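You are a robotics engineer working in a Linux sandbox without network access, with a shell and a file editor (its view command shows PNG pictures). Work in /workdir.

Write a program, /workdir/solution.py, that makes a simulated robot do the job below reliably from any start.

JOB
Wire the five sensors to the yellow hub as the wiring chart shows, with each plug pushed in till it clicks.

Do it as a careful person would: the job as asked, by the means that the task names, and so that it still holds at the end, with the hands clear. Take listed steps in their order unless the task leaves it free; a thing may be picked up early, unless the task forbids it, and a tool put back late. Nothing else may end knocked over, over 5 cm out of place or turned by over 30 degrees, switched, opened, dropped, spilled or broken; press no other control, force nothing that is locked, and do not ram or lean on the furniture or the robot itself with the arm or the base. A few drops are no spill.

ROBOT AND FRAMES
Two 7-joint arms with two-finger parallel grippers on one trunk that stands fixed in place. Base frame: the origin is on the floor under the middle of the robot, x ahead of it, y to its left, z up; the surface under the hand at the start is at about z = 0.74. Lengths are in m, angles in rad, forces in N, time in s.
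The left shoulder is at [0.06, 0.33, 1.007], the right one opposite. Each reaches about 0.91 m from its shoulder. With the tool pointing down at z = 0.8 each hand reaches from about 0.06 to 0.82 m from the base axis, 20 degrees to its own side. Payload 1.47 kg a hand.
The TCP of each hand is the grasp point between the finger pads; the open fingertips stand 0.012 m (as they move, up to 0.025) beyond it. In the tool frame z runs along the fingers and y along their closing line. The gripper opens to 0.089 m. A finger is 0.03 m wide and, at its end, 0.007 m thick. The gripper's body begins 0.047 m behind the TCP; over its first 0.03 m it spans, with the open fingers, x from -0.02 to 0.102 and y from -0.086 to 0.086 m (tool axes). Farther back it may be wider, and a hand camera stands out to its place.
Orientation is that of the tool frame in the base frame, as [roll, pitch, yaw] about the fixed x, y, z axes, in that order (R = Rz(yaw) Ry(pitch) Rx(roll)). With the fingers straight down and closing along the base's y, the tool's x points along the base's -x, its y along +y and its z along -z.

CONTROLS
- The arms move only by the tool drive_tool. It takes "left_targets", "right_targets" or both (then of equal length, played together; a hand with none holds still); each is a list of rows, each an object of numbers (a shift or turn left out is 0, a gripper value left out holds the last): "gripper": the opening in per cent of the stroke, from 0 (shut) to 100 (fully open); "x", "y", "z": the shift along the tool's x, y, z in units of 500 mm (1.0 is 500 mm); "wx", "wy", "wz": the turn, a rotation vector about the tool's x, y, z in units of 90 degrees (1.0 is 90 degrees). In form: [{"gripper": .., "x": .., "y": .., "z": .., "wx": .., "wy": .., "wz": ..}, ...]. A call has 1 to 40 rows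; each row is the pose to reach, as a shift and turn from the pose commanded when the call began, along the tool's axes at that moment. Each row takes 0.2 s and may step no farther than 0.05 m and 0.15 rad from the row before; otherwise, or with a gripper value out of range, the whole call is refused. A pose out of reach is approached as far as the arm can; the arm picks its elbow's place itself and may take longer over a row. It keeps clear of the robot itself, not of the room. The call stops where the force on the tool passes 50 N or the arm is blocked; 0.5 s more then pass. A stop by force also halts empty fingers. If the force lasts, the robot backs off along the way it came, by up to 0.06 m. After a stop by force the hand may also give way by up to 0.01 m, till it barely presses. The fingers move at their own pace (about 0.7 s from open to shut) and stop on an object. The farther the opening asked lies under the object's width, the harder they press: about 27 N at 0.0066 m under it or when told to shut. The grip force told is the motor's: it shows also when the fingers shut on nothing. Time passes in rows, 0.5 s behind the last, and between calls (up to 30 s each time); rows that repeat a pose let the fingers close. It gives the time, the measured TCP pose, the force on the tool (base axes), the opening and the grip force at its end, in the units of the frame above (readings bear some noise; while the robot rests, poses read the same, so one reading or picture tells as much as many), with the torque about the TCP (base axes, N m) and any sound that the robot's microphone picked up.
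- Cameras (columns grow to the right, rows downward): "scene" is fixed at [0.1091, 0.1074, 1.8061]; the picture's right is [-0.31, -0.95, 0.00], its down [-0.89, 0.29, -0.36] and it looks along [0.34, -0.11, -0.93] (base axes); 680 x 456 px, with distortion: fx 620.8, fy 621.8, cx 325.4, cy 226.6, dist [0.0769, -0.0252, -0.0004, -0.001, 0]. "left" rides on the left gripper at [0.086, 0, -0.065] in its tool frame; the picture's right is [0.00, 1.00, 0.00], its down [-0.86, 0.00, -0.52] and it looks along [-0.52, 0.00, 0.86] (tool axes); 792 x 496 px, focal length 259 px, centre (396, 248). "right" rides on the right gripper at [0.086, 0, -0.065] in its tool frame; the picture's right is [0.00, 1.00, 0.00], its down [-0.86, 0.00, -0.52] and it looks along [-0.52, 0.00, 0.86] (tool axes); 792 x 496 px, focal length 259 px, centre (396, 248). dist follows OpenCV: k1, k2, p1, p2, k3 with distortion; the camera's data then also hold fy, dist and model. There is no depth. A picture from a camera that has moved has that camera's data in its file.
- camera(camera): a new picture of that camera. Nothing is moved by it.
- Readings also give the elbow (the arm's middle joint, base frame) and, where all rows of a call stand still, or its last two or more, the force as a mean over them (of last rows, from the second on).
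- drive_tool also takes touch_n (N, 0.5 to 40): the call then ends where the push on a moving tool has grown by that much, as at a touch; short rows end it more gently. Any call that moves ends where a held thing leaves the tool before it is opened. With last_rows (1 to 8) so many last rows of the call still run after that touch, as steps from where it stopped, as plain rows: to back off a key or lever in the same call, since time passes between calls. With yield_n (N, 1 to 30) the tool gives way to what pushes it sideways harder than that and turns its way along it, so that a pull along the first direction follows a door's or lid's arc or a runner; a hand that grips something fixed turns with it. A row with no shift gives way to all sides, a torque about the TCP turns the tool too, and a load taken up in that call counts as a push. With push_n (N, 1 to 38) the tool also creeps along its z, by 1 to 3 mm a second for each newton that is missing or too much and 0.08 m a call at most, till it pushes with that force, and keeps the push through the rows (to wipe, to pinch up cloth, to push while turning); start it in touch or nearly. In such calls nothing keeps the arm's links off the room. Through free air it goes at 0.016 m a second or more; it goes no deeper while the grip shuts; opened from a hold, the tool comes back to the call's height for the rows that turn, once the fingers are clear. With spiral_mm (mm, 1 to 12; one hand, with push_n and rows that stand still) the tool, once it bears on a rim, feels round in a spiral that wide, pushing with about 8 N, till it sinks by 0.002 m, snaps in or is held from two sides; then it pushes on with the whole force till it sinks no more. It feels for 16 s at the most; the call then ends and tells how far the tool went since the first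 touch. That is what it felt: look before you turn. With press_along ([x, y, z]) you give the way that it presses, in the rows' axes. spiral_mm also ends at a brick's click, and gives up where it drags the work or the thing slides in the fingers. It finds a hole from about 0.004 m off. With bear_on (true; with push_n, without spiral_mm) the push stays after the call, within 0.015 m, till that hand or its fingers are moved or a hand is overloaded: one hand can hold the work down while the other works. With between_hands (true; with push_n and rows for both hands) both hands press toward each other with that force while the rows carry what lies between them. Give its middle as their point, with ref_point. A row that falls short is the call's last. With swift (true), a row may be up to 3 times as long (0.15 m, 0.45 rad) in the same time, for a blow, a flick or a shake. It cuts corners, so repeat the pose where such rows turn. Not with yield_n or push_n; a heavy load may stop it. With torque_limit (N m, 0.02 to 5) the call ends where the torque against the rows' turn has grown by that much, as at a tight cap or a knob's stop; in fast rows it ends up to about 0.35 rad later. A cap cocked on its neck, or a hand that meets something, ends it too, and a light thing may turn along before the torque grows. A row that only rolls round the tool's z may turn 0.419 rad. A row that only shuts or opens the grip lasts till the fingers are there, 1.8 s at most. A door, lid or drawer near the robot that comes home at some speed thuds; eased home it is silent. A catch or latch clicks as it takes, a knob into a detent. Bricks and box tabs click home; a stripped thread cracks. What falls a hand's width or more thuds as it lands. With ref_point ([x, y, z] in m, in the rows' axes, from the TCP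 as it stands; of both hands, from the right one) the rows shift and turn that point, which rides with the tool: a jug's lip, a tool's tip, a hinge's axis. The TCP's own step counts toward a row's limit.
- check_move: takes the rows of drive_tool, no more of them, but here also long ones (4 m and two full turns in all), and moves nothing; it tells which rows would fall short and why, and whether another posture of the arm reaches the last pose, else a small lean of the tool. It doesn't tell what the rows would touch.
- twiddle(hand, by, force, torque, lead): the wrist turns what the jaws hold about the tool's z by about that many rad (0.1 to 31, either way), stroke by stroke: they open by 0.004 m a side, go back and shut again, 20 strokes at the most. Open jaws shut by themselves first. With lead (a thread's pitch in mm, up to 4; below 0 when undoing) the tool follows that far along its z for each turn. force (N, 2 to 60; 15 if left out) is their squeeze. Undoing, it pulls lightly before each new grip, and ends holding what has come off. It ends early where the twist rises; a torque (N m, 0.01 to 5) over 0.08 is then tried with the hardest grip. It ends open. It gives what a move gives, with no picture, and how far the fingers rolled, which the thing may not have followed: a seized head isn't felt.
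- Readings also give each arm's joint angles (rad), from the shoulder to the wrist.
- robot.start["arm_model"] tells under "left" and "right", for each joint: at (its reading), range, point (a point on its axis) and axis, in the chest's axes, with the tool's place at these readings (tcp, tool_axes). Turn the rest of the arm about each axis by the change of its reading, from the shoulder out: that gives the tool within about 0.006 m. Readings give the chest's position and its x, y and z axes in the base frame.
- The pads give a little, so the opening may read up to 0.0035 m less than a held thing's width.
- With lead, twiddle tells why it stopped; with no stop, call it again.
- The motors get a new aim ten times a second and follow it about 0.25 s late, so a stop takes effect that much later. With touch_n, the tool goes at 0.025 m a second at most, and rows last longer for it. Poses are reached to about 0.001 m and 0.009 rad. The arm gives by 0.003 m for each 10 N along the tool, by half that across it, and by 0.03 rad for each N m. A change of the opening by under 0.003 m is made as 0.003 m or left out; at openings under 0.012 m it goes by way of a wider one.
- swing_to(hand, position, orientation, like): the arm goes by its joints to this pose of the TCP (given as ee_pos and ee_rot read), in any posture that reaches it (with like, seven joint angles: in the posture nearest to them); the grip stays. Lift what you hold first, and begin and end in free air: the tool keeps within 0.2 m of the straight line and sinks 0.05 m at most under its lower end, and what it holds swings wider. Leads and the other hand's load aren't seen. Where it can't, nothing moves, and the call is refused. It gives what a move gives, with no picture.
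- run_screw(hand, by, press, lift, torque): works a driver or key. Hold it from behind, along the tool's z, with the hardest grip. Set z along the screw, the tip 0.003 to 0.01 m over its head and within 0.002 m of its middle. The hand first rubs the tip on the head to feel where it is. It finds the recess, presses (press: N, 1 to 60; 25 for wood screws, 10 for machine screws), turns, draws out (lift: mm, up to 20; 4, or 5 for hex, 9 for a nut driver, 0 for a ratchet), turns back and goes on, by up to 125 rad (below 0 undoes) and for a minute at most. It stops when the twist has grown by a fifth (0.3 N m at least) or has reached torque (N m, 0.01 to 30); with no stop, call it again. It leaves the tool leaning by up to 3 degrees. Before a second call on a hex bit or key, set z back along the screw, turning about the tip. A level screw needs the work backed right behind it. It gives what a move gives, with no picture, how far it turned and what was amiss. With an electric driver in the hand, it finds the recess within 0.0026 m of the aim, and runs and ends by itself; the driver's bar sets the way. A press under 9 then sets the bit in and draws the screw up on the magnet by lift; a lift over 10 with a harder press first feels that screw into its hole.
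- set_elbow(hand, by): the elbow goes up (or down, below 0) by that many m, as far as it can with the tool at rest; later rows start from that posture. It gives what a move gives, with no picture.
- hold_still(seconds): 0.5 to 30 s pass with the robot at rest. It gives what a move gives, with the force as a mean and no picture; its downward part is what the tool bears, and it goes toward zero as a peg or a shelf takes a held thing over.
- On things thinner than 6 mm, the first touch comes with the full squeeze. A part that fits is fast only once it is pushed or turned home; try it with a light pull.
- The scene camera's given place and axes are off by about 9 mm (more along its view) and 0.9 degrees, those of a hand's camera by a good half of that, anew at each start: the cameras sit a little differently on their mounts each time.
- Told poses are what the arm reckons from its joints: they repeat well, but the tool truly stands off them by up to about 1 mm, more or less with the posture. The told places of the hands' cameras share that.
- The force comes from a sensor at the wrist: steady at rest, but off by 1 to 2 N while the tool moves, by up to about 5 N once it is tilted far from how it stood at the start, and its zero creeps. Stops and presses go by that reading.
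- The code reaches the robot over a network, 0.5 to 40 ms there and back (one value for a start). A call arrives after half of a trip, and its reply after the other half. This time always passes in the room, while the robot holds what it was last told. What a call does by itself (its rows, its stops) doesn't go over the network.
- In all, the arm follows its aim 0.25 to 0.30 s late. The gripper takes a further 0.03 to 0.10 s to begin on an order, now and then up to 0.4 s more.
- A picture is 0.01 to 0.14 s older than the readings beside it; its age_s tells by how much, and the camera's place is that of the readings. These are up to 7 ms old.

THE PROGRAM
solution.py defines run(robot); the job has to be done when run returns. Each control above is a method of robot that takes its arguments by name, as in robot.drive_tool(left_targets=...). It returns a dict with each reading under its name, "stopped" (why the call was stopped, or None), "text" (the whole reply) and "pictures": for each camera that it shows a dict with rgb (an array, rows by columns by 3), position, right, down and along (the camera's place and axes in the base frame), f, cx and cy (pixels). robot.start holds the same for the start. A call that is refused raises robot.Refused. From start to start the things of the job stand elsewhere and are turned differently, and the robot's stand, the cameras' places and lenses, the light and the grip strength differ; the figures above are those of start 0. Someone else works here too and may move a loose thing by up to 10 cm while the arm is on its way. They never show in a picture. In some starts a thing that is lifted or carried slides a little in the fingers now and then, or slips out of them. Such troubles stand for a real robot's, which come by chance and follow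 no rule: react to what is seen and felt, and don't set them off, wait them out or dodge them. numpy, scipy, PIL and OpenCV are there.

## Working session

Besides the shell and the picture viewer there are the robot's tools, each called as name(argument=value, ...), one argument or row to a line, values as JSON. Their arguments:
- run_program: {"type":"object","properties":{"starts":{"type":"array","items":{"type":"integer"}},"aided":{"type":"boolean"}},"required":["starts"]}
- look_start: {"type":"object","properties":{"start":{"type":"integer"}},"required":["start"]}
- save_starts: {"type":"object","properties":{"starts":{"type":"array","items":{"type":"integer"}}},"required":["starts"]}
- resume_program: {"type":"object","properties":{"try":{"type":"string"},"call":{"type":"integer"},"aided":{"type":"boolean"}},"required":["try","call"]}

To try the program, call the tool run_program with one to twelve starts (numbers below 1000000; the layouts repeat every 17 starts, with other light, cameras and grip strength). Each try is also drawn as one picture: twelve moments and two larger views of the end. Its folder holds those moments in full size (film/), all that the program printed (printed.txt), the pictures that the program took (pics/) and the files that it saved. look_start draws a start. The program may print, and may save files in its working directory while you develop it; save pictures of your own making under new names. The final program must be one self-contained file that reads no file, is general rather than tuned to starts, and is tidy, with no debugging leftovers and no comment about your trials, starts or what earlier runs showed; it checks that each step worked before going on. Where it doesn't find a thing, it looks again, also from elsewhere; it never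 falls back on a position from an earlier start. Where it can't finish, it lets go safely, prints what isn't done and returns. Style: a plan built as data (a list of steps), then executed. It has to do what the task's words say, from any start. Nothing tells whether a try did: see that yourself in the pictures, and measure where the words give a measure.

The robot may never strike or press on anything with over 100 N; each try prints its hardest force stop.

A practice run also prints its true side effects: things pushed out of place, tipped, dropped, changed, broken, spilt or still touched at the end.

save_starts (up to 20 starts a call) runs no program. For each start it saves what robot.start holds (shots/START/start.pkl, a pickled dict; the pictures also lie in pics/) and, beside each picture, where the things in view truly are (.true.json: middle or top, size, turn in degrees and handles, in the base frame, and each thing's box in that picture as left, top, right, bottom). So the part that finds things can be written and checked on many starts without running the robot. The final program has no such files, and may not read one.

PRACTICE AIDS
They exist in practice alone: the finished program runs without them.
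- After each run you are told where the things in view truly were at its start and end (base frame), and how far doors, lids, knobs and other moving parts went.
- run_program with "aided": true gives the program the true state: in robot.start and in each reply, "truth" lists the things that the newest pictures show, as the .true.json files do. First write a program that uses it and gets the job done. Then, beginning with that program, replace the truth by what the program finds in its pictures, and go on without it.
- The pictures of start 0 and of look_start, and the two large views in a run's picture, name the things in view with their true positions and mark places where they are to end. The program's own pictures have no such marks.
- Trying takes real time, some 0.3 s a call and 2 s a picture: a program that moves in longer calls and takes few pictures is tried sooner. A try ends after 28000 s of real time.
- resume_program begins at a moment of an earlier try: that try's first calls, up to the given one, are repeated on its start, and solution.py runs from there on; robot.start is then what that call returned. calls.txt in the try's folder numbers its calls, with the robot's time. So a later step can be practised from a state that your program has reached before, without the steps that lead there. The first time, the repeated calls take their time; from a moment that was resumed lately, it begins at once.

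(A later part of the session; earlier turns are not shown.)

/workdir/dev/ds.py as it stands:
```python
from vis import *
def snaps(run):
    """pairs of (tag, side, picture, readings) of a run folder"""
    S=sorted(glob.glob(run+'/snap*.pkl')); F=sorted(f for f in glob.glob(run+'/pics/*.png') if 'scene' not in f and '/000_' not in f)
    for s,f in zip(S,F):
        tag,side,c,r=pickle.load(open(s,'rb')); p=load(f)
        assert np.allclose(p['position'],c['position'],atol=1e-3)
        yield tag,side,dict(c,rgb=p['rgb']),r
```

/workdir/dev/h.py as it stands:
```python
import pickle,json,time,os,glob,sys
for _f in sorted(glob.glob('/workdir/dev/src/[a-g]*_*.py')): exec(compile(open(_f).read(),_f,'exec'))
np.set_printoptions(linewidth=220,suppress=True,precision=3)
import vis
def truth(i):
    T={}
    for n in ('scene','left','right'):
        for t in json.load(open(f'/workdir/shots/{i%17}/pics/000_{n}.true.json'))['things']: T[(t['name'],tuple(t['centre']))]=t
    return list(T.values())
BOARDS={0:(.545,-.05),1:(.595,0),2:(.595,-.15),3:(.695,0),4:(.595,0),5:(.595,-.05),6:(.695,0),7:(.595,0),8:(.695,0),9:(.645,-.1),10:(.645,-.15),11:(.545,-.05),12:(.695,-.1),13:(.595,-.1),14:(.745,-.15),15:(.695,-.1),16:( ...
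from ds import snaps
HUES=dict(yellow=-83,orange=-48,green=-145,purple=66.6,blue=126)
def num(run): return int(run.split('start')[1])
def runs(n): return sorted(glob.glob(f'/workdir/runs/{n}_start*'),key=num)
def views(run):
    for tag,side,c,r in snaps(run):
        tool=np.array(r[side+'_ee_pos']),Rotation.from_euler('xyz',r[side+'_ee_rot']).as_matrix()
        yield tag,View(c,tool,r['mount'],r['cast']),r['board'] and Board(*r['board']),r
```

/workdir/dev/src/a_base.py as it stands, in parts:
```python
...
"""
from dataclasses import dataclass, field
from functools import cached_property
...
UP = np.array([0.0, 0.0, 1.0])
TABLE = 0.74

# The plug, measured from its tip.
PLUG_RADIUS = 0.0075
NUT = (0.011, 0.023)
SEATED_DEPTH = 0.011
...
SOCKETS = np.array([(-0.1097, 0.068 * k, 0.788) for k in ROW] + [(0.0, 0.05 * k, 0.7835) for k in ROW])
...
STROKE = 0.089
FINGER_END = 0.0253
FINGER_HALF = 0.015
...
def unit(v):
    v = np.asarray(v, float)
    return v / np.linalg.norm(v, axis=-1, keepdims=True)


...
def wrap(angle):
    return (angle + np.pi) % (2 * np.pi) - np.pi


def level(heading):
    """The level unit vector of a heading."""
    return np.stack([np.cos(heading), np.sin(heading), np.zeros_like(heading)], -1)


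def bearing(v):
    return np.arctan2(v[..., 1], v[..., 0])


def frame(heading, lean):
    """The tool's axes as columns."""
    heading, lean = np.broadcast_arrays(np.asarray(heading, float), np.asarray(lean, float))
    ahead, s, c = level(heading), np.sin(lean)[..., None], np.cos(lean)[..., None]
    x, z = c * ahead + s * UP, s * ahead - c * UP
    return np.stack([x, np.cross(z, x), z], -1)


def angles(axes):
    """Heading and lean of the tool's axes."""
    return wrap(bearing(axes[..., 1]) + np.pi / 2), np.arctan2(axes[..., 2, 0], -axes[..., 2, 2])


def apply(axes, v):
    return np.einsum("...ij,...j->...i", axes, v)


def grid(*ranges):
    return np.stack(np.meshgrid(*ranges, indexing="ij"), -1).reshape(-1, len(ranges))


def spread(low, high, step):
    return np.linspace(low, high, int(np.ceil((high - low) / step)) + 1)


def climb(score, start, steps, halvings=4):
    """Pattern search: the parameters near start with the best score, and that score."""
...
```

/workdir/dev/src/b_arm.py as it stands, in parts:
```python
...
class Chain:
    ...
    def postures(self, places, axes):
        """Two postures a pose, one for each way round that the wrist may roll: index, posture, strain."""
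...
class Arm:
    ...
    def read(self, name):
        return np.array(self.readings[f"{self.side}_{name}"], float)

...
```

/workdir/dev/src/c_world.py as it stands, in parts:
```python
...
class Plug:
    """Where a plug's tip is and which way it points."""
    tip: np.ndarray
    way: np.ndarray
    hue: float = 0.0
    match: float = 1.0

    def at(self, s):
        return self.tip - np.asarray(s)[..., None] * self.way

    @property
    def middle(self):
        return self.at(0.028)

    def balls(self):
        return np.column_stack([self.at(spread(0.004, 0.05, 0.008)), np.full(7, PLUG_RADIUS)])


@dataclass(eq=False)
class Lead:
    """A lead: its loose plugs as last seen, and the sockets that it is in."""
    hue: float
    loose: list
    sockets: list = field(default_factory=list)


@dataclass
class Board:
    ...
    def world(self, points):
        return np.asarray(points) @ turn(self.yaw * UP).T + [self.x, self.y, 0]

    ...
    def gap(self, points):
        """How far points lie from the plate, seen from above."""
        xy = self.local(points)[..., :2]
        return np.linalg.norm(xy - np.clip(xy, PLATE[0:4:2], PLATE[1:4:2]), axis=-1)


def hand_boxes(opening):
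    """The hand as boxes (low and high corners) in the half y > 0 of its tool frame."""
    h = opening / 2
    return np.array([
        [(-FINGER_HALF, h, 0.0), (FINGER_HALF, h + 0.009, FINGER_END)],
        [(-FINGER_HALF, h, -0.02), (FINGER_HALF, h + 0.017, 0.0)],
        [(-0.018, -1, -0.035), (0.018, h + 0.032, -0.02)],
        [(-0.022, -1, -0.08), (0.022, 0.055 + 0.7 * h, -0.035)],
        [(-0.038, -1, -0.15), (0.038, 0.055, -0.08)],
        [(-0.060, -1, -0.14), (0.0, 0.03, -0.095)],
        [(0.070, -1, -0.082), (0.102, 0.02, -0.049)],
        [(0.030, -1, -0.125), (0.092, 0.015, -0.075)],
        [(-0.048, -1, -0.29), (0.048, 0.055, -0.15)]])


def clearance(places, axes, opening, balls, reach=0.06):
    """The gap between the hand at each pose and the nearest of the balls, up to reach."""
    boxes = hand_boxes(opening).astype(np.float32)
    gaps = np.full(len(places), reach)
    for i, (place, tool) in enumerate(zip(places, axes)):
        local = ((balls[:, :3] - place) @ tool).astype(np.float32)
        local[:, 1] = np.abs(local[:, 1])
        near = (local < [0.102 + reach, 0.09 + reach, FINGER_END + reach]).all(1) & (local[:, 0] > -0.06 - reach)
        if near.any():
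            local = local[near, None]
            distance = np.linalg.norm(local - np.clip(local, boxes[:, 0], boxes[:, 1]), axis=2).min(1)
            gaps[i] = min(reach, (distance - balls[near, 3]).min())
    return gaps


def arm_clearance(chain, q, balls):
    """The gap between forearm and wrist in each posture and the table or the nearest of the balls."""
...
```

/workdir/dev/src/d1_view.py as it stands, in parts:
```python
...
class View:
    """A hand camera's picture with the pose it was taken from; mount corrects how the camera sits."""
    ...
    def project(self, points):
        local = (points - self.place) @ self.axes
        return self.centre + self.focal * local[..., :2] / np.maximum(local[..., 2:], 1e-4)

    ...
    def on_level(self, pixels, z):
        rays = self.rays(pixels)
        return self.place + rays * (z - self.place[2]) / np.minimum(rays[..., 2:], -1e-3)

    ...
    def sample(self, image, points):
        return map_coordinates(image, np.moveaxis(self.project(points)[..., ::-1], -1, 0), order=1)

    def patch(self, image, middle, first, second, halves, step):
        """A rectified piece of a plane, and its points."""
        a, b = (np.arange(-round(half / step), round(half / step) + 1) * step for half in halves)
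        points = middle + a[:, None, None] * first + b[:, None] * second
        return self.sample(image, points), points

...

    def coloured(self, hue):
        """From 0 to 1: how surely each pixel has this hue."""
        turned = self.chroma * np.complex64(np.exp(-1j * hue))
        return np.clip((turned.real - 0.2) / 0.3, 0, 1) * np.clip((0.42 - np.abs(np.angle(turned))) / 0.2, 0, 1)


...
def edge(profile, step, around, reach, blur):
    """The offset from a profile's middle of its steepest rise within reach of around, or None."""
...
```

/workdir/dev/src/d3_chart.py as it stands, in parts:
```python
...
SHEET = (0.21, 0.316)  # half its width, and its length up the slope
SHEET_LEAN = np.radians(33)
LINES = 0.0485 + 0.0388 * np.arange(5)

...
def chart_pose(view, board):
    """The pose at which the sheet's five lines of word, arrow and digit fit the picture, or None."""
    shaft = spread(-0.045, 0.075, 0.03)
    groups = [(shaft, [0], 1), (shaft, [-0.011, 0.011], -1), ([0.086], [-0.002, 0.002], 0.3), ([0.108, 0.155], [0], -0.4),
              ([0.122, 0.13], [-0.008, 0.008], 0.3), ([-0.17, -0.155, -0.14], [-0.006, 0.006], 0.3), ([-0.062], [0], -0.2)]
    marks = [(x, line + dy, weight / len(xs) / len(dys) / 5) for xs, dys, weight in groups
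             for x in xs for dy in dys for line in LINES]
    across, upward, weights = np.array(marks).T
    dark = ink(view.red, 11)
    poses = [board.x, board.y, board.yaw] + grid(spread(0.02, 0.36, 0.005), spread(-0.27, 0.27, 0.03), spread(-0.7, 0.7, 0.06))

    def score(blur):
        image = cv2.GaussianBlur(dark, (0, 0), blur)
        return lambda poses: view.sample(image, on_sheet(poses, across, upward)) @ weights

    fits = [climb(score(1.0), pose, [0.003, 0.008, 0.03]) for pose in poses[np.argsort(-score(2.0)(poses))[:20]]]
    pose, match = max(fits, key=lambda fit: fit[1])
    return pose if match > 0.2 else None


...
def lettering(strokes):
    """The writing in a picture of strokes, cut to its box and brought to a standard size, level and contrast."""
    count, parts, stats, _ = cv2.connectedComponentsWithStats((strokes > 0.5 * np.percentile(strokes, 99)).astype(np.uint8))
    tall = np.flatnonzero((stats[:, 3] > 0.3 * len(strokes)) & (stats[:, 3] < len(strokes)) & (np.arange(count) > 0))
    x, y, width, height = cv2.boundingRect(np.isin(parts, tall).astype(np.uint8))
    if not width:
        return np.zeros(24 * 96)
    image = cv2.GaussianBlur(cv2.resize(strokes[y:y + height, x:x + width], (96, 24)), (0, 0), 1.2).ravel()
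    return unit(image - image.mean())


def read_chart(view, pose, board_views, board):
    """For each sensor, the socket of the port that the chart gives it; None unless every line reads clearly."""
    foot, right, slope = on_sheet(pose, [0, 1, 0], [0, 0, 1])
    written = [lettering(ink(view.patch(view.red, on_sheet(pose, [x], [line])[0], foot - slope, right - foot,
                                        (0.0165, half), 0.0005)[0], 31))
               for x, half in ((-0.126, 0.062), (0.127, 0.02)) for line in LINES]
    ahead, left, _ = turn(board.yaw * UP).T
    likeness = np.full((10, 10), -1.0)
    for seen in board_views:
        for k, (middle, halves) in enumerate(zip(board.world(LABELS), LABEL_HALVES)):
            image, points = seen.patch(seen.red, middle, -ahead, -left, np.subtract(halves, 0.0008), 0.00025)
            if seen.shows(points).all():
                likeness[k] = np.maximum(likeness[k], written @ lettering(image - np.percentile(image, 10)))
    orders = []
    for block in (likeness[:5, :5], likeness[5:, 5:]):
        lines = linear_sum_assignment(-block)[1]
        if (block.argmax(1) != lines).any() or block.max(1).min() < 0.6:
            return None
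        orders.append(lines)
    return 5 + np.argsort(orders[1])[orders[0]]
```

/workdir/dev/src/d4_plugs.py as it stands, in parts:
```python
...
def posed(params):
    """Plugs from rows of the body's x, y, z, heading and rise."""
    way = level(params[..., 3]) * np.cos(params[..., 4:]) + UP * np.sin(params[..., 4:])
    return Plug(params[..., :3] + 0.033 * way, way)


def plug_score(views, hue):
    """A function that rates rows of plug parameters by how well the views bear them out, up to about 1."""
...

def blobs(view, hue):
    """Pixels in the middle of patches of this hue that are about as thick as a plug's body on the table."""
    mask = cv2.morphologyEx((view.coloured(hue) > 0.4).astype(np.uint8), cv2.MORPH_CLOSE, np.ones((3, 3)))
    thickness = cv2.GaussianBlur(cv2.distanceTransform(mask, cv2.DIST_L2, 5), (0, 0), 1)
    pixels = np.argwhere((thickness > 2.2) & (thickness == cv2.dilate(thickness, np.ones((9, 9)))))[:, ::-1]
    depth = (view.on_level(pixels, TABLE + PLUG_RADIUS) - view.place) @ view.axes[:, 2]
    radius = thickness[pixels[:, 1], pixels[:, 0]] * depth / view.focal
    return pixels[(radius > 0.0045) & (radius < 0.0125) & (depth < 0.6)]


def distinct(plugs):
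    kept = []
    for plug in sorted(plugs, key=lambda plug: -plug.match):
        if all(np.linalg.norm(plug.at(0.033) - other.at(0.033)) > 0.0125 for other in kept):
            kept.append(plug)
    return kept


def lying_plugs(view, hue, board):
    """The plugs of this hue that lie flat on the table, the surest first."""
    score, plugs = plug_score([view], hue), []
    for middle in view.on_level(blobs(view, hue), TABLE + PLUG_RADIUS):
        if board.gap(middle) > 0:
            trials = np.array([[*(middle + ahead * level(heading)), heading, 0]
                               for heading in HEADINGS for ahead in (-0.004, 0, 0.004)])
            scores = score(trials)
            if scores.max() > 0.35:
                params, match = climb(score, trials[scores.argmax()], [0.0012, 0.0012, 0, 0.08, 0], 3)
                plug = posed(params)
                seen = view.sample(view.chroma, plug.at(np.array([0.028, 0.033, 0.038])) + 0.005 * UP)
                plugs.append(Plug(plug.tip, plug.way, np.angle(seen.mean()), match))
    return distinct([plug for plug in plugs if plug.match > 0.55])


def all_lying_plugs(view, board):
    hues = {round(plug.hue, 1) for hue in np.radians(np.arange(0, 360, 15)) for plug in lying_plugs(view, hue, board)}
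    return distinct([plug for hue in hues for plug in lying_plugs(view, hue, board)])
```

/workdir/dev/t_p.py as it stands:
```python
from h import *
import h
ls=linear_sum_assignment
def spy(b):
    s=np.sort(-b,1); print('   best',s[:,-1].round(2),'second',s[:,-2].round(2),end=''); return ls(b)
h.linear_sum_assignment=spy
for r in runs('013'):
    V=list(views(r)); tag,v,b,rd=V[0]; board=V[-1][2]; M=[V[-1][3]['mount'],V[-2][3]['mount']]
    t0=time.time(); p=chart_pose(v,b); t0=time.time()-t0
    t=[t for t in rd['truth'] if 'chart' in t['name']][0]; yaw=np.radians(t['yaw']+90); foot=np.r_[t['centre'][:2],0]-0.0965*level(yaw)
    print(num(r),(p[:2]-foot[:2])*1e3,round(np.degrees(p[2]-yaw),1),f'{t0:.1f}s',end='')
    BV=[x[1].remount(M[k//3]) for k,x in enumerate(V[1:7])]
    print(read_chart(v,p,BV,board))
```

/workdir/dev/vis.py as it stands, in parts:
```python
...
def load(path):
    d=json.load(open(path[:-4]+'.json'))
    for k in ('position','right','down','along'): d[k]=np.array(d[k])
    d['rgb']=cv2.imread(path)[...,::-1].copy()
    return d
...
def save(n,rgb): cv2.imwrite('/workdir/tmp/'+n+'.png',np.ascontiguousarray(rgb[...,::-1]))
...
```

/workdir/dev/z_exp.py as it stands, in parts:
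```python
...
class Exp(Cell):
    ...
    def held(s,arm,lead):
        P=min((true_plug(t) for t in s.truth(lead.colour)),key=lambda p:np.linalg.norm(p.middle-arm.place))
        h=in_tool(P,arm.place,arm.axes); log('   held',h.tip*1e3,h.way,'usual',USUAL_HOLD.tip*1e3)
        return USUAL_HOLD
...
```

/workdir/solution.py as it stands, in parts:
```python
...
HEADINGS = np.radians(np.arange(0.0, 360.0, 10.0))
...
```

View /workdir/tmp/a.png

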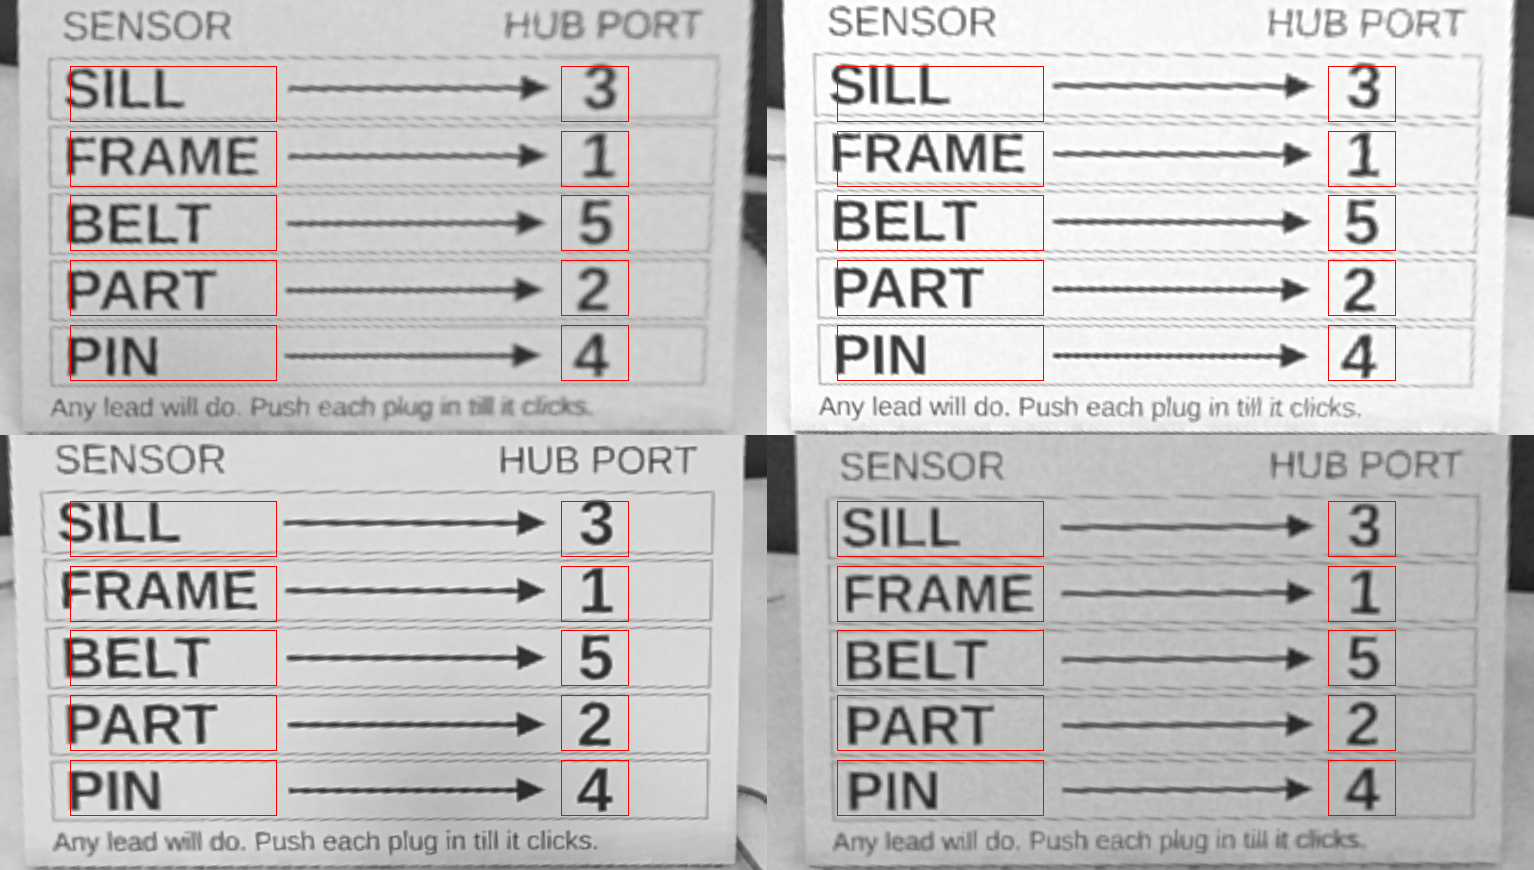

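```bash
cd /workdir/dev; python3 - <<'E'
s=open('src/d3_chart.py').read()
s=s.replace("LINES = 0.0485 + 0.0388 * np.arange(5)","LINES = 0.0485 + 0.0395 * np.arange(5)").replace("np.radians(33)","np.radians(34)")
s=s.replace("(0.0165, half), 0.0005)","(0.021, half), 0.0005)").replace("((-0.126, 0.062), (0.127, 0.02))","((-0.13, 0.074), (0.13, 0.028))").replace("> 0.3 * len(strokes)","> 0.42 * len(strokes)")
s=s.replace("""    fits = [climb(score(1.0), pose, [0.003, 0.008, 0.03]) for pose in poses[np.argsort(-score(2.0)(poses))[:20]]]
""","""    fine = score(1.0)
    fits = [climb(fine, pose, [0.003, 0.008, 0.03]) for pose in poses[np.argsort(-score(2.0)(poses))[:100]]]
""")
s=s.replace("spread(-0.27, 0.27, 0.03), spread(-0.7, 0.7, 0.06))","spread(-0.27, 0.27, 0.02), spread(-0.7, 0.7, 0.05))")
open('src/d3_chart.py','w').write(s)
E
sed -i 's/return pose if match > 0.2 else None/print(round(match,2),end=" ") ; return pose if match > 0.2 else None/' src/d3_chart.py; python3 t_p.py; sed -i 's/print(round(match,2),end=" ") ; //' src/d3_chart.py
```

```text
0.73 34 [-2.059 -0.868] -0.3 1.7s   best [0.96 0.95 0.95 0.97 0.96] second [0.12 0.32 0.23 0.31 0.21]   best [0.96 0.95 0.91 0.95 0.92] second [0.26 0.57 0.55 0.05 0.45][7 5 9 6 8]
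0.55 35 [ 7.883 -1.35 ] 0.4 1.2s   best [0.95 0.95 0.97 0.98 0.99] second [0.19 0.27 0.26 0.28 0.24]   best [0.97 0.97 0.95 0.98 0.97] second [0.33 0.61 0.62 0.11 0.47][7 5 9 6 8]
0.67 36 [ -4.683 -11.982] -0.5 1.2s   best [0.95 0.92 0.97 0.97 0.97] second [0.07 0.3  0.24 0.33 0.22]   best [0.95 0.95 0.93 0.96 0.93] second [0.3  0.56 0.56 0.12 0.47][7 5 9 6 8]
0.79 37 [-3.827 -4.368] -1.5 1.6s   best [0.97 0.96 0.97 0.98 0.98] second [0.18 0.26 0.24 0.29 0.23]   best [0.98 0.96 0.96 0.98 0.96] second [0.31 0.6  0.6  0.06 0.54][7 5 9 6 8]
0.67 39 [-9.598 -4.832] -0.8 1.5s   best [0.94 0.96 0.95 0.97 0.96] second [0.1  0.31 0.23 0.3  0.22]   best [0.97 0.94 0.86 0.97 0.9 ] second [0.28 0.56 0.57 0.02 0.43][7 5 9 6 8]
0.62 43 [-0.349  8.705] 0.5 1.4s   best [0.96 0.94 0.94 0.94 0.95] second [0.14 0.3  0.25 0.32 0.26]   best [0.97 0.97 0.95 0.97 0.93] second [0.27 0.54 0.57 0.1  0.5 ][7 5 9 6 8]
0.68 44 [-7.661 -2.205] -0.1 1.2s   best [0.96 0.97 0.97 0.98 0.98] second [0.09 0.28 0.26 0.32 0.2 ]   best [0.94 0.97 0.93 0.97 0.95] second [0.24 0.58 0.55 0.28 0.46][7 5 9 6 8]
0.68 46 [6.898 3.179] -0.1 1.5s   best [0.95 0.95 0.96 0.96 0.97] second [0.12 0.25 0.23 0.33 0.23]   best [0.97 0.98 0.97 0.97 0.96] second [0.29 0.58 0.55 0.43 0.49][7 5 9 6 8]
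0.7 48 [-2.89   5.501] -0.3 1.6s   best [0.96 0.94 0.97 0.96 0.98] second [0.14 0.25 0.22 0.34 0.26]   best [0.97 0.97 0.97 0.98 0.96] second [0.3  0.55 0.56 0.35 0.53][7 5 9 6 8]
0.85 50 [ 6.804 -1.011] 0.0 1.4s   best [0.97 0.97 0.98 0.98 0.98] second [0.18 0.3  0.28 0.3  0.26]   best [0.97 0.98 0.98 0.99 0.99] second [0.33 0.55 0.59 0.06 0.53][7 5 9 6 8]
```

```bash
cd /workdir/dev; python3 - <<'E'
s=open('src/d3_chart.py').read()
s=s.replace("""    across, upward, weights = np.array(marks).T
""","""    marks += [(x, line, -0.2 / len(shaft)) for x in shaft for line in (2 * LINES[0] - LINES[1], 2 * LINES[4] - LINES[3])]
    across, upward, weights = np.array(marks).T
""")
open('src/d3_chart.py','w').write(s)

s=open('src/c_world.py').read()
s=s.replace('''    def balls(self):
        return np.column_stack([self.at(spread(0.004, 0.05, 0.008)), np.full(7, PLUG_RADIUS)])
''','''    @property
    def flat(self):
        return abs(self.way[2]) + abs(self.tip[2] - TABLE - PLUG_RADIUS) < 1e-6

    def __getitem__(self, index):
        return Plug(self.tip[index], self.way[index], self.hue)

    def balls(self):
        return np.column_stack([self.at(spread(0.004, 0.05, 0.008)), np.full(7, PLUG_RADIUS)])

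    def gaps(self, points, length=0.05):
        """How far each point lies from the axis between the tip and the given length, seen from above."""
        way, offsets = self.way[..., None, :2], points[:, :2] - self.tip[..., None, :2]
        along = np.clip((offsets * way).sum(-1, keepdims=True), -length, 0)
        return np.linalg.norm(offsets - along * way, axis=-1)
''')
s=s.replace('''    """A lead: its loose plugs as last seen, and the sockets that it is in."""
    hue: float
    loose: list
    sockets: list = field(default_factory=list)
''','''    """A lead: its loose plugs and the spots of table that it covers as last seen, and the sockets that it is in."""
    hue: float
    loose: list
    spots: np.ndarray = field(default_factory=lambda: np.zeros((0, 3)))
    sockets: list = field(default_factory=list)
''')
s=s.replace('''    """The gap between the hand at each pose and the nearest of the balls, up to reach."""
    boxes = hand_boxes(opening).astype(np.float32)
    gaps = np.full(len(places), reach)
''','''    """The gap, up to reach, between the hand at each pose and the nearest ball, or between its body and the table."""
    boxes = hand_boxes(opening).astype(np.float32)
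    sinks = np.minimum(*(axes[:, None, 2, ::2] * boxes[2:, corner, ::2] for corner in (0, 1))).sum(2).min(1)
    gaps = np.minimum(reach, places[:, 2] + sinks - TABLE)
''').replace("gaps[i] = min(reach, (distance","gaps[i] = min(gaps[i], (distance")
s=s.replace("(-FINGER_HALF, h, -0.02), (FINGER_HALF, h + 0.017, 0.0)]","(-FINGER_HALF, h, -0.02), (FINGER_HALF, h + 0.017, 0.0)]")
s=s.replace("""    boxes = hand_boxes(opening).astype""","""    boxes = hand_boxes(opening).astype""")
open('src/c_world.py','w').write(s)

s=open('src/d4_plugs.py').read()
s=s[:s.index("def blobs")]+'''def blobs(view, hue):
    """Pixels in the middle of patches of this hue that are about as thick as a plug's body near the table."""
    mask = cv2.morphologyEx((view.coloured(hue) > 0.4).astype(np.uint8), cv2.MORPH_CLOSE, np.ones((3, 3)))
    thickness = cv2.GaussianBlur(cv2.distanceTransform(mask, cv2.DIST_L2, 5), (0, 0), 1)
    pixels = np.argwhere((thickness > 2.2) & (thickness == cv2.dilate(thickness, np.ones((9, 9)))))[:, ::-1]
    depth = (view.on_level(pixels, TABLE + PLUG_RADIUS) - view.place) @ view.axes[:, 2]
    radius = thickness[pixels[:, 1], pixels[:, 0]] * depth / view.focal
    return pixels[(radius > 0.0045) & (radius < 0.0125) & (depth < 0.6)]


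def distinct(plugs):
    kept = []
    for plug in sorted(plugs, key=lambda plug: -plug.match):
        if all(np.linalg.norm(plug.at(0.033) - other.at(0.033)) > 0.0125 for other in kept):
            kept.append(plug)
    return kept


def fit_plug(score, trials, steps):
    """The plug that fits best, starting from the best of the trials."""
    params, match = climb(score, trials[score(trials).argmax()], steps, 3)
    return replace(posed(params), match=match)


FLAT_STEPS, FREE_STEPS = [0.0012, 0.0012, 0, 0.08, 0], [0.0012, 0.0012, 0.002, 0.08, 0.12]


def plug_trials(middles, rises):
    turns = grid(HEADINGS, rises, [-0.004, 0, 0.004])
    return np.vstack([np.column_stack([middle + turns[:, 2:] * level(turns[:, 0]), turns[:, :2]]) for middle in middles])


def lying_plugs(view, hue, board):
    """The plugs of this hue that seem to lie flat on the table, each with the hue that it shows, the surest first."""
    score, plugs = plug_score([view], hue), []
    for middle in view.on_level(blobs(view, hue), TABLE + PLUG_RADIUS):
        if board.gap(middle) > 0:
            plug = fit_plug(score, plug_trials([middle], [0]), FLAT_STEPS)
            plug.hue = np.angle(view.sample(view.chroma, plug.at(np.array([0.028, 0.033, 0.038])) + 0.005 * UP).mean())
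            plugs.append(plug)
    return distinct([plug for plug in plugs if plug.match > 0.55])


def leads_in(view, board):
    """The leads that lie in a view with both of their plugs."""
    hues = {round(plug.hue, 1) for hue in np.radians(np.arange(0, 360, 15)) for plug in lying_plugs(view, hue, board)}
    plugs, leads = distinct([plug for hue in hues for plug in lying_plugs(view, hue, board)]), []
    while plugs:
        alike = [plug for plug in plugs if abs(wrap(plug.hue - plugs[0].hue)) < 0.25]
        plugs = [plug for plug in plugs if plug not in alike]
        if len(alike) > 1:
            leads.append(Lead(alike[0].hue + wrap(alike[1].hue - alike[0].hue) / 2, alike[:2]))
    return leads


def plugs_in_space(views, hue, board):
    """The plugs of this hue that two views agree on, wherever they lie or hang, the surest first."""
    score, plugs, done = plug_score(views, hue), [], []
    heights = TABLE + PLUG_RADIUS + np.arange(0, 0.085, 0.004)
    for view, other in (views, views[::-1]):
        mask = cv2.GaussianBlur(other.coloured(hue), (0, 0), 2.5)
        for pixel in blobs(view, hue):
            middles = view.on_level(pixel, heights[:, None])
            agreement = other.sample(mask, middles)
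            best = np.argsort(-agreement)[:4]
            if agreement.max() < 0.6 or any(np.linalg.norm(middles[best[0]] - middle) < 0.007 for middle in done):
                continue
            done.append(middles[best[0]])
            plug = fit_plug(score, plug_trials(middles[best], np.radians([-80, -55, -30, -12, 0, 12, 30])), FREE_STEPS)
            if plug.middle[2] < TABLE + 0.014 and board.gap(plug.at(np.array([0, 0.05]))).min() > 0:
                flat = fit_plug(score, plug_trials(middles[:1], [0]), FLAT_STEPS)
                plug = flat if flat.match > plug.match - 0.06 else plug
            plugs.append(plug)
    return distinct([plug for plug in plugs if plug.match > 0.5])


def closer_look(view, hue, plug):
    """A plug's pose made more exact by a near view, or None where it is not as expected."""
    start = np.r_[plug.at(0.033), bearing(plug.way), np.arcsin(plug.way[2])]
    trials = start + grid(*[spread(-0.006, 0.006, 0.003)] * 2, [0], [-0.15, 0, 0.15], [0])
    seen = fit_plug(plug_score([view], hue), trials, FLAT_STEPS)
    return seen if seen.match > 0.5 and np.linalg.norm(seen.middle - plug.middle) < 0.008 else None


def covered_spots(views, hue, board):
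    """Points of the table beside the board that show this hue in all the views."""
    points = board.world(grid(spread(-0.26, 0.2, 0.002), spread(-0.6, 0.6, 0.002), [TABLE + 0.003]))
    points = points[np.min([view.sample(view.coloured(hue), points) for view in views], axis=0) > 0.3]
    return np.unique(np.round(points[board.gap(points) > 0] / 0.004), axis=0) * 0.004


def unbroken(view, lead):
    """Whether the lead shows in one piece from plug to plug, so that no other lies across it."""
    parts = cv2.connectedComponents((view.coloured(lead.hue) > 0.1).astype(np.uint8))[1]
    ends = [map_coordinates(parts, view.project(plug.at(0.033))[::-1, None], order=0)[0] for plug in lead.loose]
    return len(ends) == 2 and ends[0] == ends[1] > 0


def held_plug(view, hue, expected):
    """The plug in the fingers, in tool axes, from where its coloured body begins; None if it does not show so."""
    place, axes = view.tool
    plug, step = Plug(place + axes @ expected.tip, axes @ expected.way), 0.0002
    across = axes[:, 1]
    face = PLUG_RADIUS * np.cross(plug.way, across)
    face *= np.sign(face @ axes[:, 0])
    image, _ = view.patch(view.coloured(hue), plug.at(NUT[1]) + face, -plug.way, across, (0.02, 0.0045), step)
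    profile = np.median(image, axis=1)
    slide = edge(profile, step, 0, 0.011, 0.0008)
    if slide is None:
        return None
    k = round(len(profile) / 2 + slide / step)
    if profile[k + 10:k + 40].mean() - profile[k - 40:k - 10].mean() < 0.5:
        return None
    return Plug(expected.at(slide), expected.way)


def socket_hole(view, top):
    """Where the socket's dark hole shows inside its bright ring, or None."""
    step, ahead, left = 0.0002, level(0.0), level(np.pi / 2)
    image, points = view.patch(view.light, top, ahead, left, (0.0102, 0.0102), step)
    u, v = np.mgrid[-31:32, -31:32] * step
    radius, sector = np.hypot(u, v), np.floor(np.arctan2(v, u) / np.pi * 2) % 4
    contrasts = []
    for k in range(4):
        hole, ring = ((sector == k) & (np.abs(radius - middle) < 0.0007) for middle in (0.0039, 0.0055))
        contrasts.append(cv2.matchTemplate(image, (ring / ring.sum() - hole / hole.sum()).astype(np.float32), cv2.TM_CCORR))
    fit = np.mean(contrasts, 0) + np.min(contrasts, 0)
    i, j = np.unravel_index(fit.argmax(), fit.shape)
    return points[31 + i, 31 + j] if np.min(contrasts, 0)[i, j] > 0.06 else None


'''
open('src/d4_plugs.py','w').write(s)
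s=open('src/a_base.py').read()
s=s.replace("import dataclass, field","import dataclass, field, replace").replace("TABLE = 0.74\n","TABLE = 0.74\nHEADINGS = np.radians(np.arange(0.0, 360.0, 10.0))\n")
open('src/a_base.py','w').write(s)
E
cat > src/e_plan.py <<'E'
# ---------------------------------------------------------------- choosing poses

SLANT = np.radians(60)  # of the fingers toward the plug's tip, in the grasp that can plug it in
OPENING = 0.025
CAMERA = np.array([0.086, 0.0, -0.065])
SIGHT = unit([-0.216, 0.0, 0.976])  # through the middle of the rows that the fingers leave free
HEEL = np.array([-FINGER_HALF, 0.0, FINGER_END])  # the fingers' lowest corner in a slanted grasp


def grasp_pose(plug, slant, flipped=False, depth=0.0055):
    """The grasp whose lowest corner is depth under the plug's axis; flipped puts the camera at the cable's end."""
    sign, heading, rise = np.where(flipped, -1.0, 1.0), bearing(plug.way), np.arcsin(plug.way[..., 2])
    axes = frame(heading + np.pi * flipped, sign * (slant + rise))
    corner = plug.at(0.043 - 0.013 * slant / SLANT) + depth * frame(heading, rise)[..., 2]
    return corner - apply(axes, HEEL * np.stack([sign, sign, np.abs(sign)], -1)), axes


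def in_tool(plug, place, axes):
    return Plug((plug.tip - place) @ axes, plug.way @ axes)


def seat_pose(held, tip, heading):
    """The pose that stands a held plug upright with its tip at the given place."""
    axes = frame(heading, np.arctan2(held.way[2], held.way[0]) - np.pi / 2)
    return tip - apply(axes, held.tip), axes


FLAT_PLUG = Plug(np.zeros(3), level(0.0))
USUAL_HOLD = in_tool(FLAT_PLUG, *grasp_pose(FLAT_PLUG, SLANT, depth=0.0065))


def crowding(gaps, least, ample):
    """A cost that grows as gaps shrink below ample, and is infinite below least."""
    return np.where(gaps < least, np.inf, np.clip((ample - gaps) / (ample - least), 0, None) ** 2)


@dataclass
class Choices:
    """Postures with their costs, and which of the poses asked for each one reaches."""
    index: np.ndarray
    q: np.ndarray
    cost: np.ndarray

    def __len__(self):
        return len(self.cost)


def choices(arm, places, axes, costs, balls):
    usable = np.flatnonzero(np.isfinite(costs))
    if not len(usable):
        return Choices(usable, np.zeros((0, 7)), np.zeros(0))
    index, q, strain = arm.chain.postures(places[usable], axes[usable])
    cost = costs[usable[index]] + strain + crowding(arm_clearance(arm.chain, q, balls), 0.005, 0.04)
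    keep = np.isfinite(cost) & (strain < 2.5)
    return Choices(usable[index[keep]], q[keep], cost[keep])


def effort(a, b):
    """The cost of going from each of the postures a to each of the postures b."""
    return 0.25 * np.abs(a[:, None, 6] - b[:, 6]) + 0.1 * np.abs(a[:, None, :6] - b[:, :6]).sum(2)


def viewpoints(arm, target, distance, heading, lean, balls, freedom):
    """Postures from which the arm's camera sees a target, the cheaper the nearer to the given heading and lean."""
    headings, leans = grid(HEADINGS[::2] + heading, np.radians([0, -10, -20, -30, 10]) + lean).T
    axes = frame(headings, leans)
    places = target - apply(axes, CAMERA + distance * SIGHT)
    costs = (wrap(headings - heading) / freedom) ** 2 + ((leans - lean) / 0.4) ** 2
    near = costs < 4
    costs[near] += crowding(clearance(places[near], axes[near], STROKE, balls), 0.025, 0.05)
    return choices(arm, places, axes, np.where(near, costs, np.inf), balls)


def seatings(arm, top, held, source, balls):
    """Postures that push a held plug home, the cheaper the more the hand keeps out of a cable coming from source."""
    places, axes = seat_pose(held, top - SEATED_DEPTH * UP, HEADINGS)
    costs = 2 * crowding(clearance(places, axes, OPENING, balls), 0.002, 0.015)
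    return choices(arm, places + 0.03 * UP, axes, costs + 0.5 * (1 + np.cos(HEADINGS - bearing(source - top))), balls)


def slanted_grasps(arm, plugs, costs, seats, balls):
    """Slanted grasps of any of the plugs; their costs include the best seating that may follow."""
    places, axes = grasp_pose(plugs, SLANT)
    costs = costs + crowding(clearance(places, axes, OPENING, balls), 0.002, 0.01) + (0 if len(seats) else np.inf)
    found = choices(arm, places, axes, costs, balls)
    if len(found):
        found.cost += (effort(found.q, seats.q) + seats.cost).min(1)
    return found


def stages(board, lead, plug, litter):
    """Ways for the plug to lie on the table beside the board, with the costs of bringing it there."""
    x, y, heading = grid(spread(-0.16, 0.0, 0.04), np.outer([1, -1], spread(0.23, 0.41, 0.03)).ravel(), HEADINGS[::2]).T
    way = level(heading)
    laid = Plug(board.world(np.column_stack([x, y, np.full(len(x), TABLE + PLUG_RADIUS)])) + 0.028 * way, way)
    costs = 4 * np.linalg.norm(laid.middle - plug.middle, axis=1) + 0.4 * np.abs(wrap(heading - bearing(plug.way)))
    costs += np.minimum(3 * crowding(laid.gaps(litter).min(1, initial=1), 0.015, 0.04), 4)
    costs += crowding(board.gap(laid.at(np.array([[0], [0.08]]))).min(0), 0.015, 0.04)
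    for socket in lead.sockets:
        costs += crowding(0.34 - np.linalg.norm((laid.at(0.1) - board.socket(socket))[:, :2], axis=1), 0, 0.08)
    keep = np.argsort(costs)[:400]
    return laid[keep], costs[keep]


@dataclass
class Route:
    """How a plug gets into the slanted grasp: at once, or by way of a stage where it is laid down."""
    cost: float
    arm: Arm
    plug: Plug
    q: np.ndarray
    slant: float = SLANT
    flipped: bool = False
    stage: Plug = None
    stage_q: np.ndarray = None
    taker: Arm = None


def routes(arms, board, lead, plug, socket, balls, litter):
    """The best routes of each kind for bringing a plug to a socket."""
    laid, lay_costs = stages(board, lead, plug, litter)
    slants, flips = grid(np.radians([0, 20, 40, 60]), [0, 1]).T
    places, axes = grasp_pose(plug, slants, flips)
    costs = 1.0 + flips + 0.3 * slants + 2 * crowding(clearance(places, axes, OPENING, balls), -0.002, 0.006)
    picks = [choices(arm, places, axes, costs, balls) for arm in arms]
    for taker in arms:
        seats = seatings(taker, board.socket(socket), USUAL_HOLD, plug.at(0.12), balls)
        if plug.flat and plug.gaps(litter).min(initial=1) > 0.021:
            found = slanted_grasps(taker, plug[None], 0.0, seats, balls)
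            yield from (Route(cost, taker, plug, q) for q, cost in zip(found.q, found.cost))
        takes = slanted_grasps(taker, laid, lay_costs, seats, balls)
        for arm, pick in zip(arms, picks):
            if len(takes) and len(pick):
                take, grasp = grid(np.argsort(takes.cost)[:20], np.argsort(pick.cost)[:4]).T
                stage, slant, flipped = laid[takes.index[take]], slants[pick.index[grasp]], flips[pick.index[grasp]]
                places, axes = grasp_pose(stage, slant, flipped)
                costs = takes.cost[take] + pick.cost[grasp] + crowding(clearance(places, axes, OPENING, balls), 0.002, 0.01)
                lays = choices(arm, places, axes, costs + 1.5 * (arm is not taker), balls)
                for k, q, cost in zip(lays.index, lays.q, lays.cost):
                    cost += effort(pick.q[grasp[[k]]], q[None])[0, 0]
                    if arm is taker and not flipped[k]:
                        cost += 2 * max(0, abs(q[6] - takes.q[take[k], 6]) - 1.5)
                    yield Route(cost, arm, plug, pick.q[grasp[k]], slant[k], bool(flipped[k]), stage[k], q, taker)


E
cat > t_p.py <<'E'
from h import *
for r in runs('013'):
    V=list(views(r)); board=V[-1][2]; out=[]; t=time.time()
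    for _,v,_,_ in V[-2:]:
        for l in leads_in(v,board): out.append(f"{np.degrees(l.hue):.0f}{'U' if unbroken(v,l) else 'x'}({min(p.match for p in l.loose):.2f})")
        out.append('|')
    print(num(r),*out,f'{time.time()-t:.1f}s')
ims=[]
for r in runs('013')[3:9]:
    V=list(views(r)); ims.append(np.hstack([V[-2][1].rgb[:300,250:550],V[-1][1].rgb[:300,220:520]]).astype(np.uint8))
vis.save('a',cv2.resize(vis.grid(ims,2),None,fx=1.3,fy=1.3))
ok=0
for r in runs('010'):
    CAL=pickle.load(open('cal2.pkl','rb')); b,mount,cast=CAL[num(r)]
    for tag,side,c,rd in snaps(r):
        if tag!='hover': continue
        h=int(side=='right'); v=View(c,(np.array(rd[side+'_ee_pos']),Rotation.from_euler('xyz',rd[side+'_ee_rot']).as_matrix()),mount[h],cast[h]); board=Board(*b)
        OLD=Plug(np.array([6.629,0,49.763])*1e-3,USUAL_HOLD.way)
        tip=v.tool[0]+v.tool[1]@OLD.tip; k=np.linalg.norm(board.world(SOCKETS)-tip,axis=1).argmin(); hd=angles(v.tool[1])[0]; B=np.column_stack([level(hd),level(hd+np.pi/2)])
        hole=socket_hole(v,board.socket(k)); H=[(n,held_plug(v,np.radians(x),OLD)) for n,x in HUES.items()]
        print(k,None if hole is None else (hole-board.socket(k))@B*1e3,[(n,round((p.tip-OLD.tip)@OLD.way*1e3,1)) for n,p in H if p])
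E
python3 t_p.py
```

```text
34 67x(0.87) 128x(0.80) | -41U(0.90) -147x(0.87) -83U(0.80) 5x(0.59) | 1.5s
35 124U(0.92) 66U(0.86) | -81U(0.88) -44U(0.85) -146x(0.82) 70x(0.75) | 1.2s
36 68x(0.84) 127x(0.76) | -148x(0.89) -46U(0.88) -86U(0.80) 5x(0.57) | 1.2s
37 67U(0.91) 127x(0.86) | -37x(0.88) -82U(0.87) -145x(0.82) 70x(0.81) | 1.1s
39 67x(0.89) 123x(0.82) | -145x(0.90) -56U(0.80) -86x(0.81) -71U(0.57) | 1.1s
43 68x(0.84) 125x(0.80) -145U(0.74) | -40U(0.89) -81U(0.85) -146U(0.81) 6x(0.57) | 1.3s
44 122x(0.89) 66x(0.85) | -146x(0.87) -82x(0.83) -47x(0.77) 4x(0.58) | 1.7s
46 121x(0.83) 68x(0.80) -38x(0.62) -147x(0.68) | -147U(0.77) -46x(0.88) -82x(0.81) | 1.4s
48 68U(0.92) 125x(0.84) | -147x(0.87) -82U(0.83) -48U(0.78) 6x(0.59) | 1.2s
50 125x(0.88) 66U(0.86) | -145U(0.91) -82U(0.82) -49U(0.85) 5x(0.60) 126x(0.59) | 1.2s
6 [0.201 0.6  ] [('green', np.float64(-0.5))]
9 [-0.51   0.949] [('purple', np.float64(0.3))]
2 [0.518 0.302] []
0 [0.745 0.495] [('yellow', np.float64(1.3))]
7 [-0.1    0.173] []
4 [-0.102  0.435] [('blue', np.float64(-0.3))]
5 [0.966 0.326] [('orange', np.float64(2.5))]
1 [2.718 0.122] []
9 [-0.793  0.227] [('purple', np.float64(-0.7))]
0 [0.777 0.936] [('yellow', np.float64(2.3))]
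4 [ 0.052 -0.893] [('blue', np.float64(-2.0))]
6 [0.632 0.018] [('green', np.float64(-0.3))]
5 [ 0.026 -1.28 ] [('orange', np.float64(-0.3))]
4 [-0.54   0.329] [('blue', np.float64(-1.1))]
```

View /workdir/tmp/a.png

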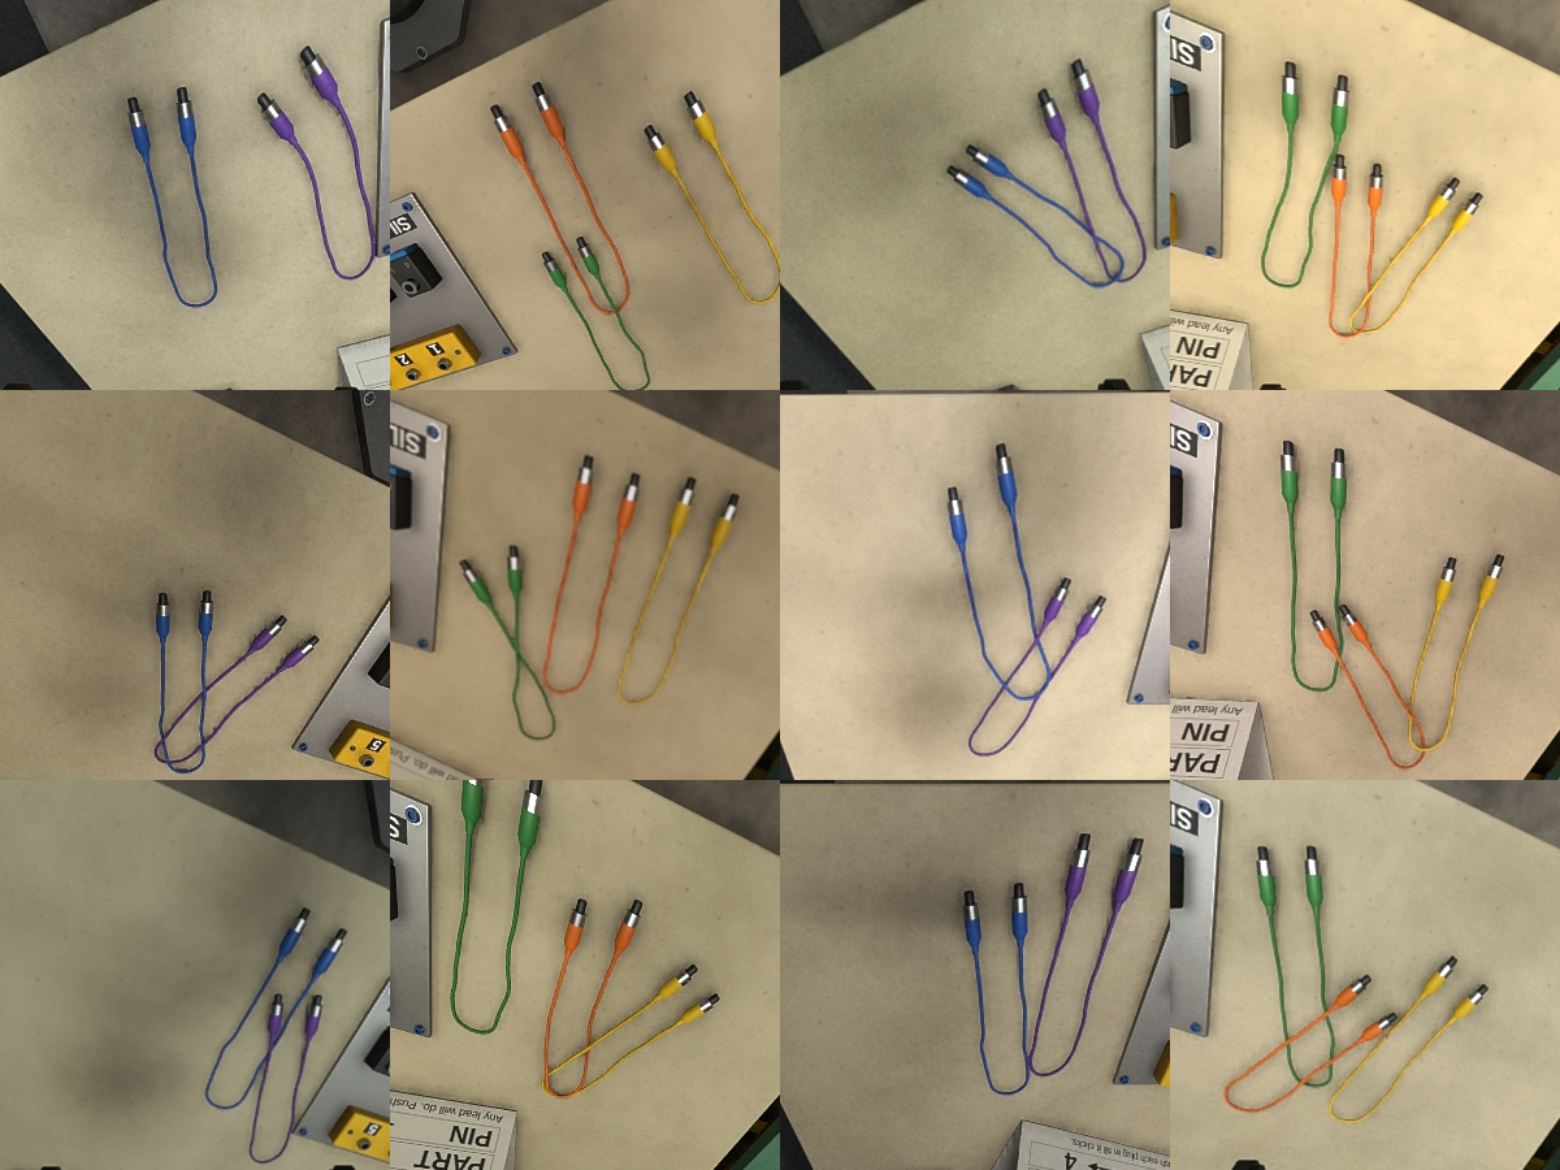

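```bash
cd /workdir/dev; python3 - <<'E'
s=open('src/d4_plugs.py').read()
s=s.replace('''    parts = cv2.connectedComponents((view.coloured(lead.hue) > 0.1).astype(np.uint8))[1]
''','''    parts = cv2.connectedComponents((view.coloured(lead.hue, 0.05) > 0.15).astype(np.uint8))[1]
''').replace("        if len(alike) > 1:","        if len(alike) > 1 and alike[0].match + alike[1].match > 1.36:")
open('src/d4_plugs.py','w').write(s)
s=open('src/d1_view.py').read()
s=s.replace("def coloured(self, hue):","def coloured(self, hue, least=0.2):").replace("(turned.real - 0.2)","(turned.real - least)")
open('src/d1_view.py','w').write(s)
E
cat > t_p.py <<'E'
from h import *
ims=[]
for r in runs('013'):
    V=list(views(r)); board=V[-1][2]; out=[]; t=time.time()
    for _,v,_,_ in V[-2:]:
        L=leads_in(v,board); im=np.zeros(v.rgb.shape,np.uint8)
        for l in L:
            out.append(f"{np.degrees(l.hue):.0f}{'U' if unbroken(v,l) else 'x'}({min(p.match for p in l.loose):.2f})")
            u,w=v.project(l.loose[0].at(0.033)).astype(int); im[v.coloured(l.hue,0.05)>0.15]=v.rgb[w,u]*255/v.rgb[w,u].max()
        out.append('|'); ims.append(im[:300,230:530])
    print(num(r),*out,f'{time.time()-t:.1f}s')
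vis.save('a',vis.grid(ims[6:18],4))
E
python3 t_p.py
```

```text
34 67U(0.87) 128x(0.80) | -41U(0.90) -147x(0.87) -83U(0.80) | 1.3s
35 124U(0.92) 66U(0.86) | -81U(0.88) -44U(0.85) -146x(0.82) 70x(0.75) | 1.0s
36 68U(0.84) 127x(0.76) | -148x(0.89) -46U(0.88) -86U(0.80) | 0.9s
37 67U(0.91) 127x(0.86) | -37x(0.88) -82U(0.87) -145x(0.82) 70x(0.81) | 0.9s
39 67x(0.89) 123x(0.82) | -145x(0.90) -56U(0.80) -86x(0.81) | 1.0s
43 68x(0.84) 125x(0.80) -145U(0.74) | -40U(0.89) -81U(0.85) -146U(0.81) | 1.0s
44 122x(0.89) 66x(0.85) | -146x(0.87) -82x(0.83) -47x(0.77) | 1.4s
46 121x(0.83) 68U(0.80) -38x(0.62) -147x(0.68) | -147U(0.77) -46x(0.88) -82x(0.81) | 1.3s
48 68U(0.92) 125x(0.84) | -147x(0.87) -82U(0.83) -48U(0.78) | 1.1s
50 125x(0.88) 66U(0.86) | -145U(0.91) -82U(0.82) -49U(0.85) | 1.0s
```

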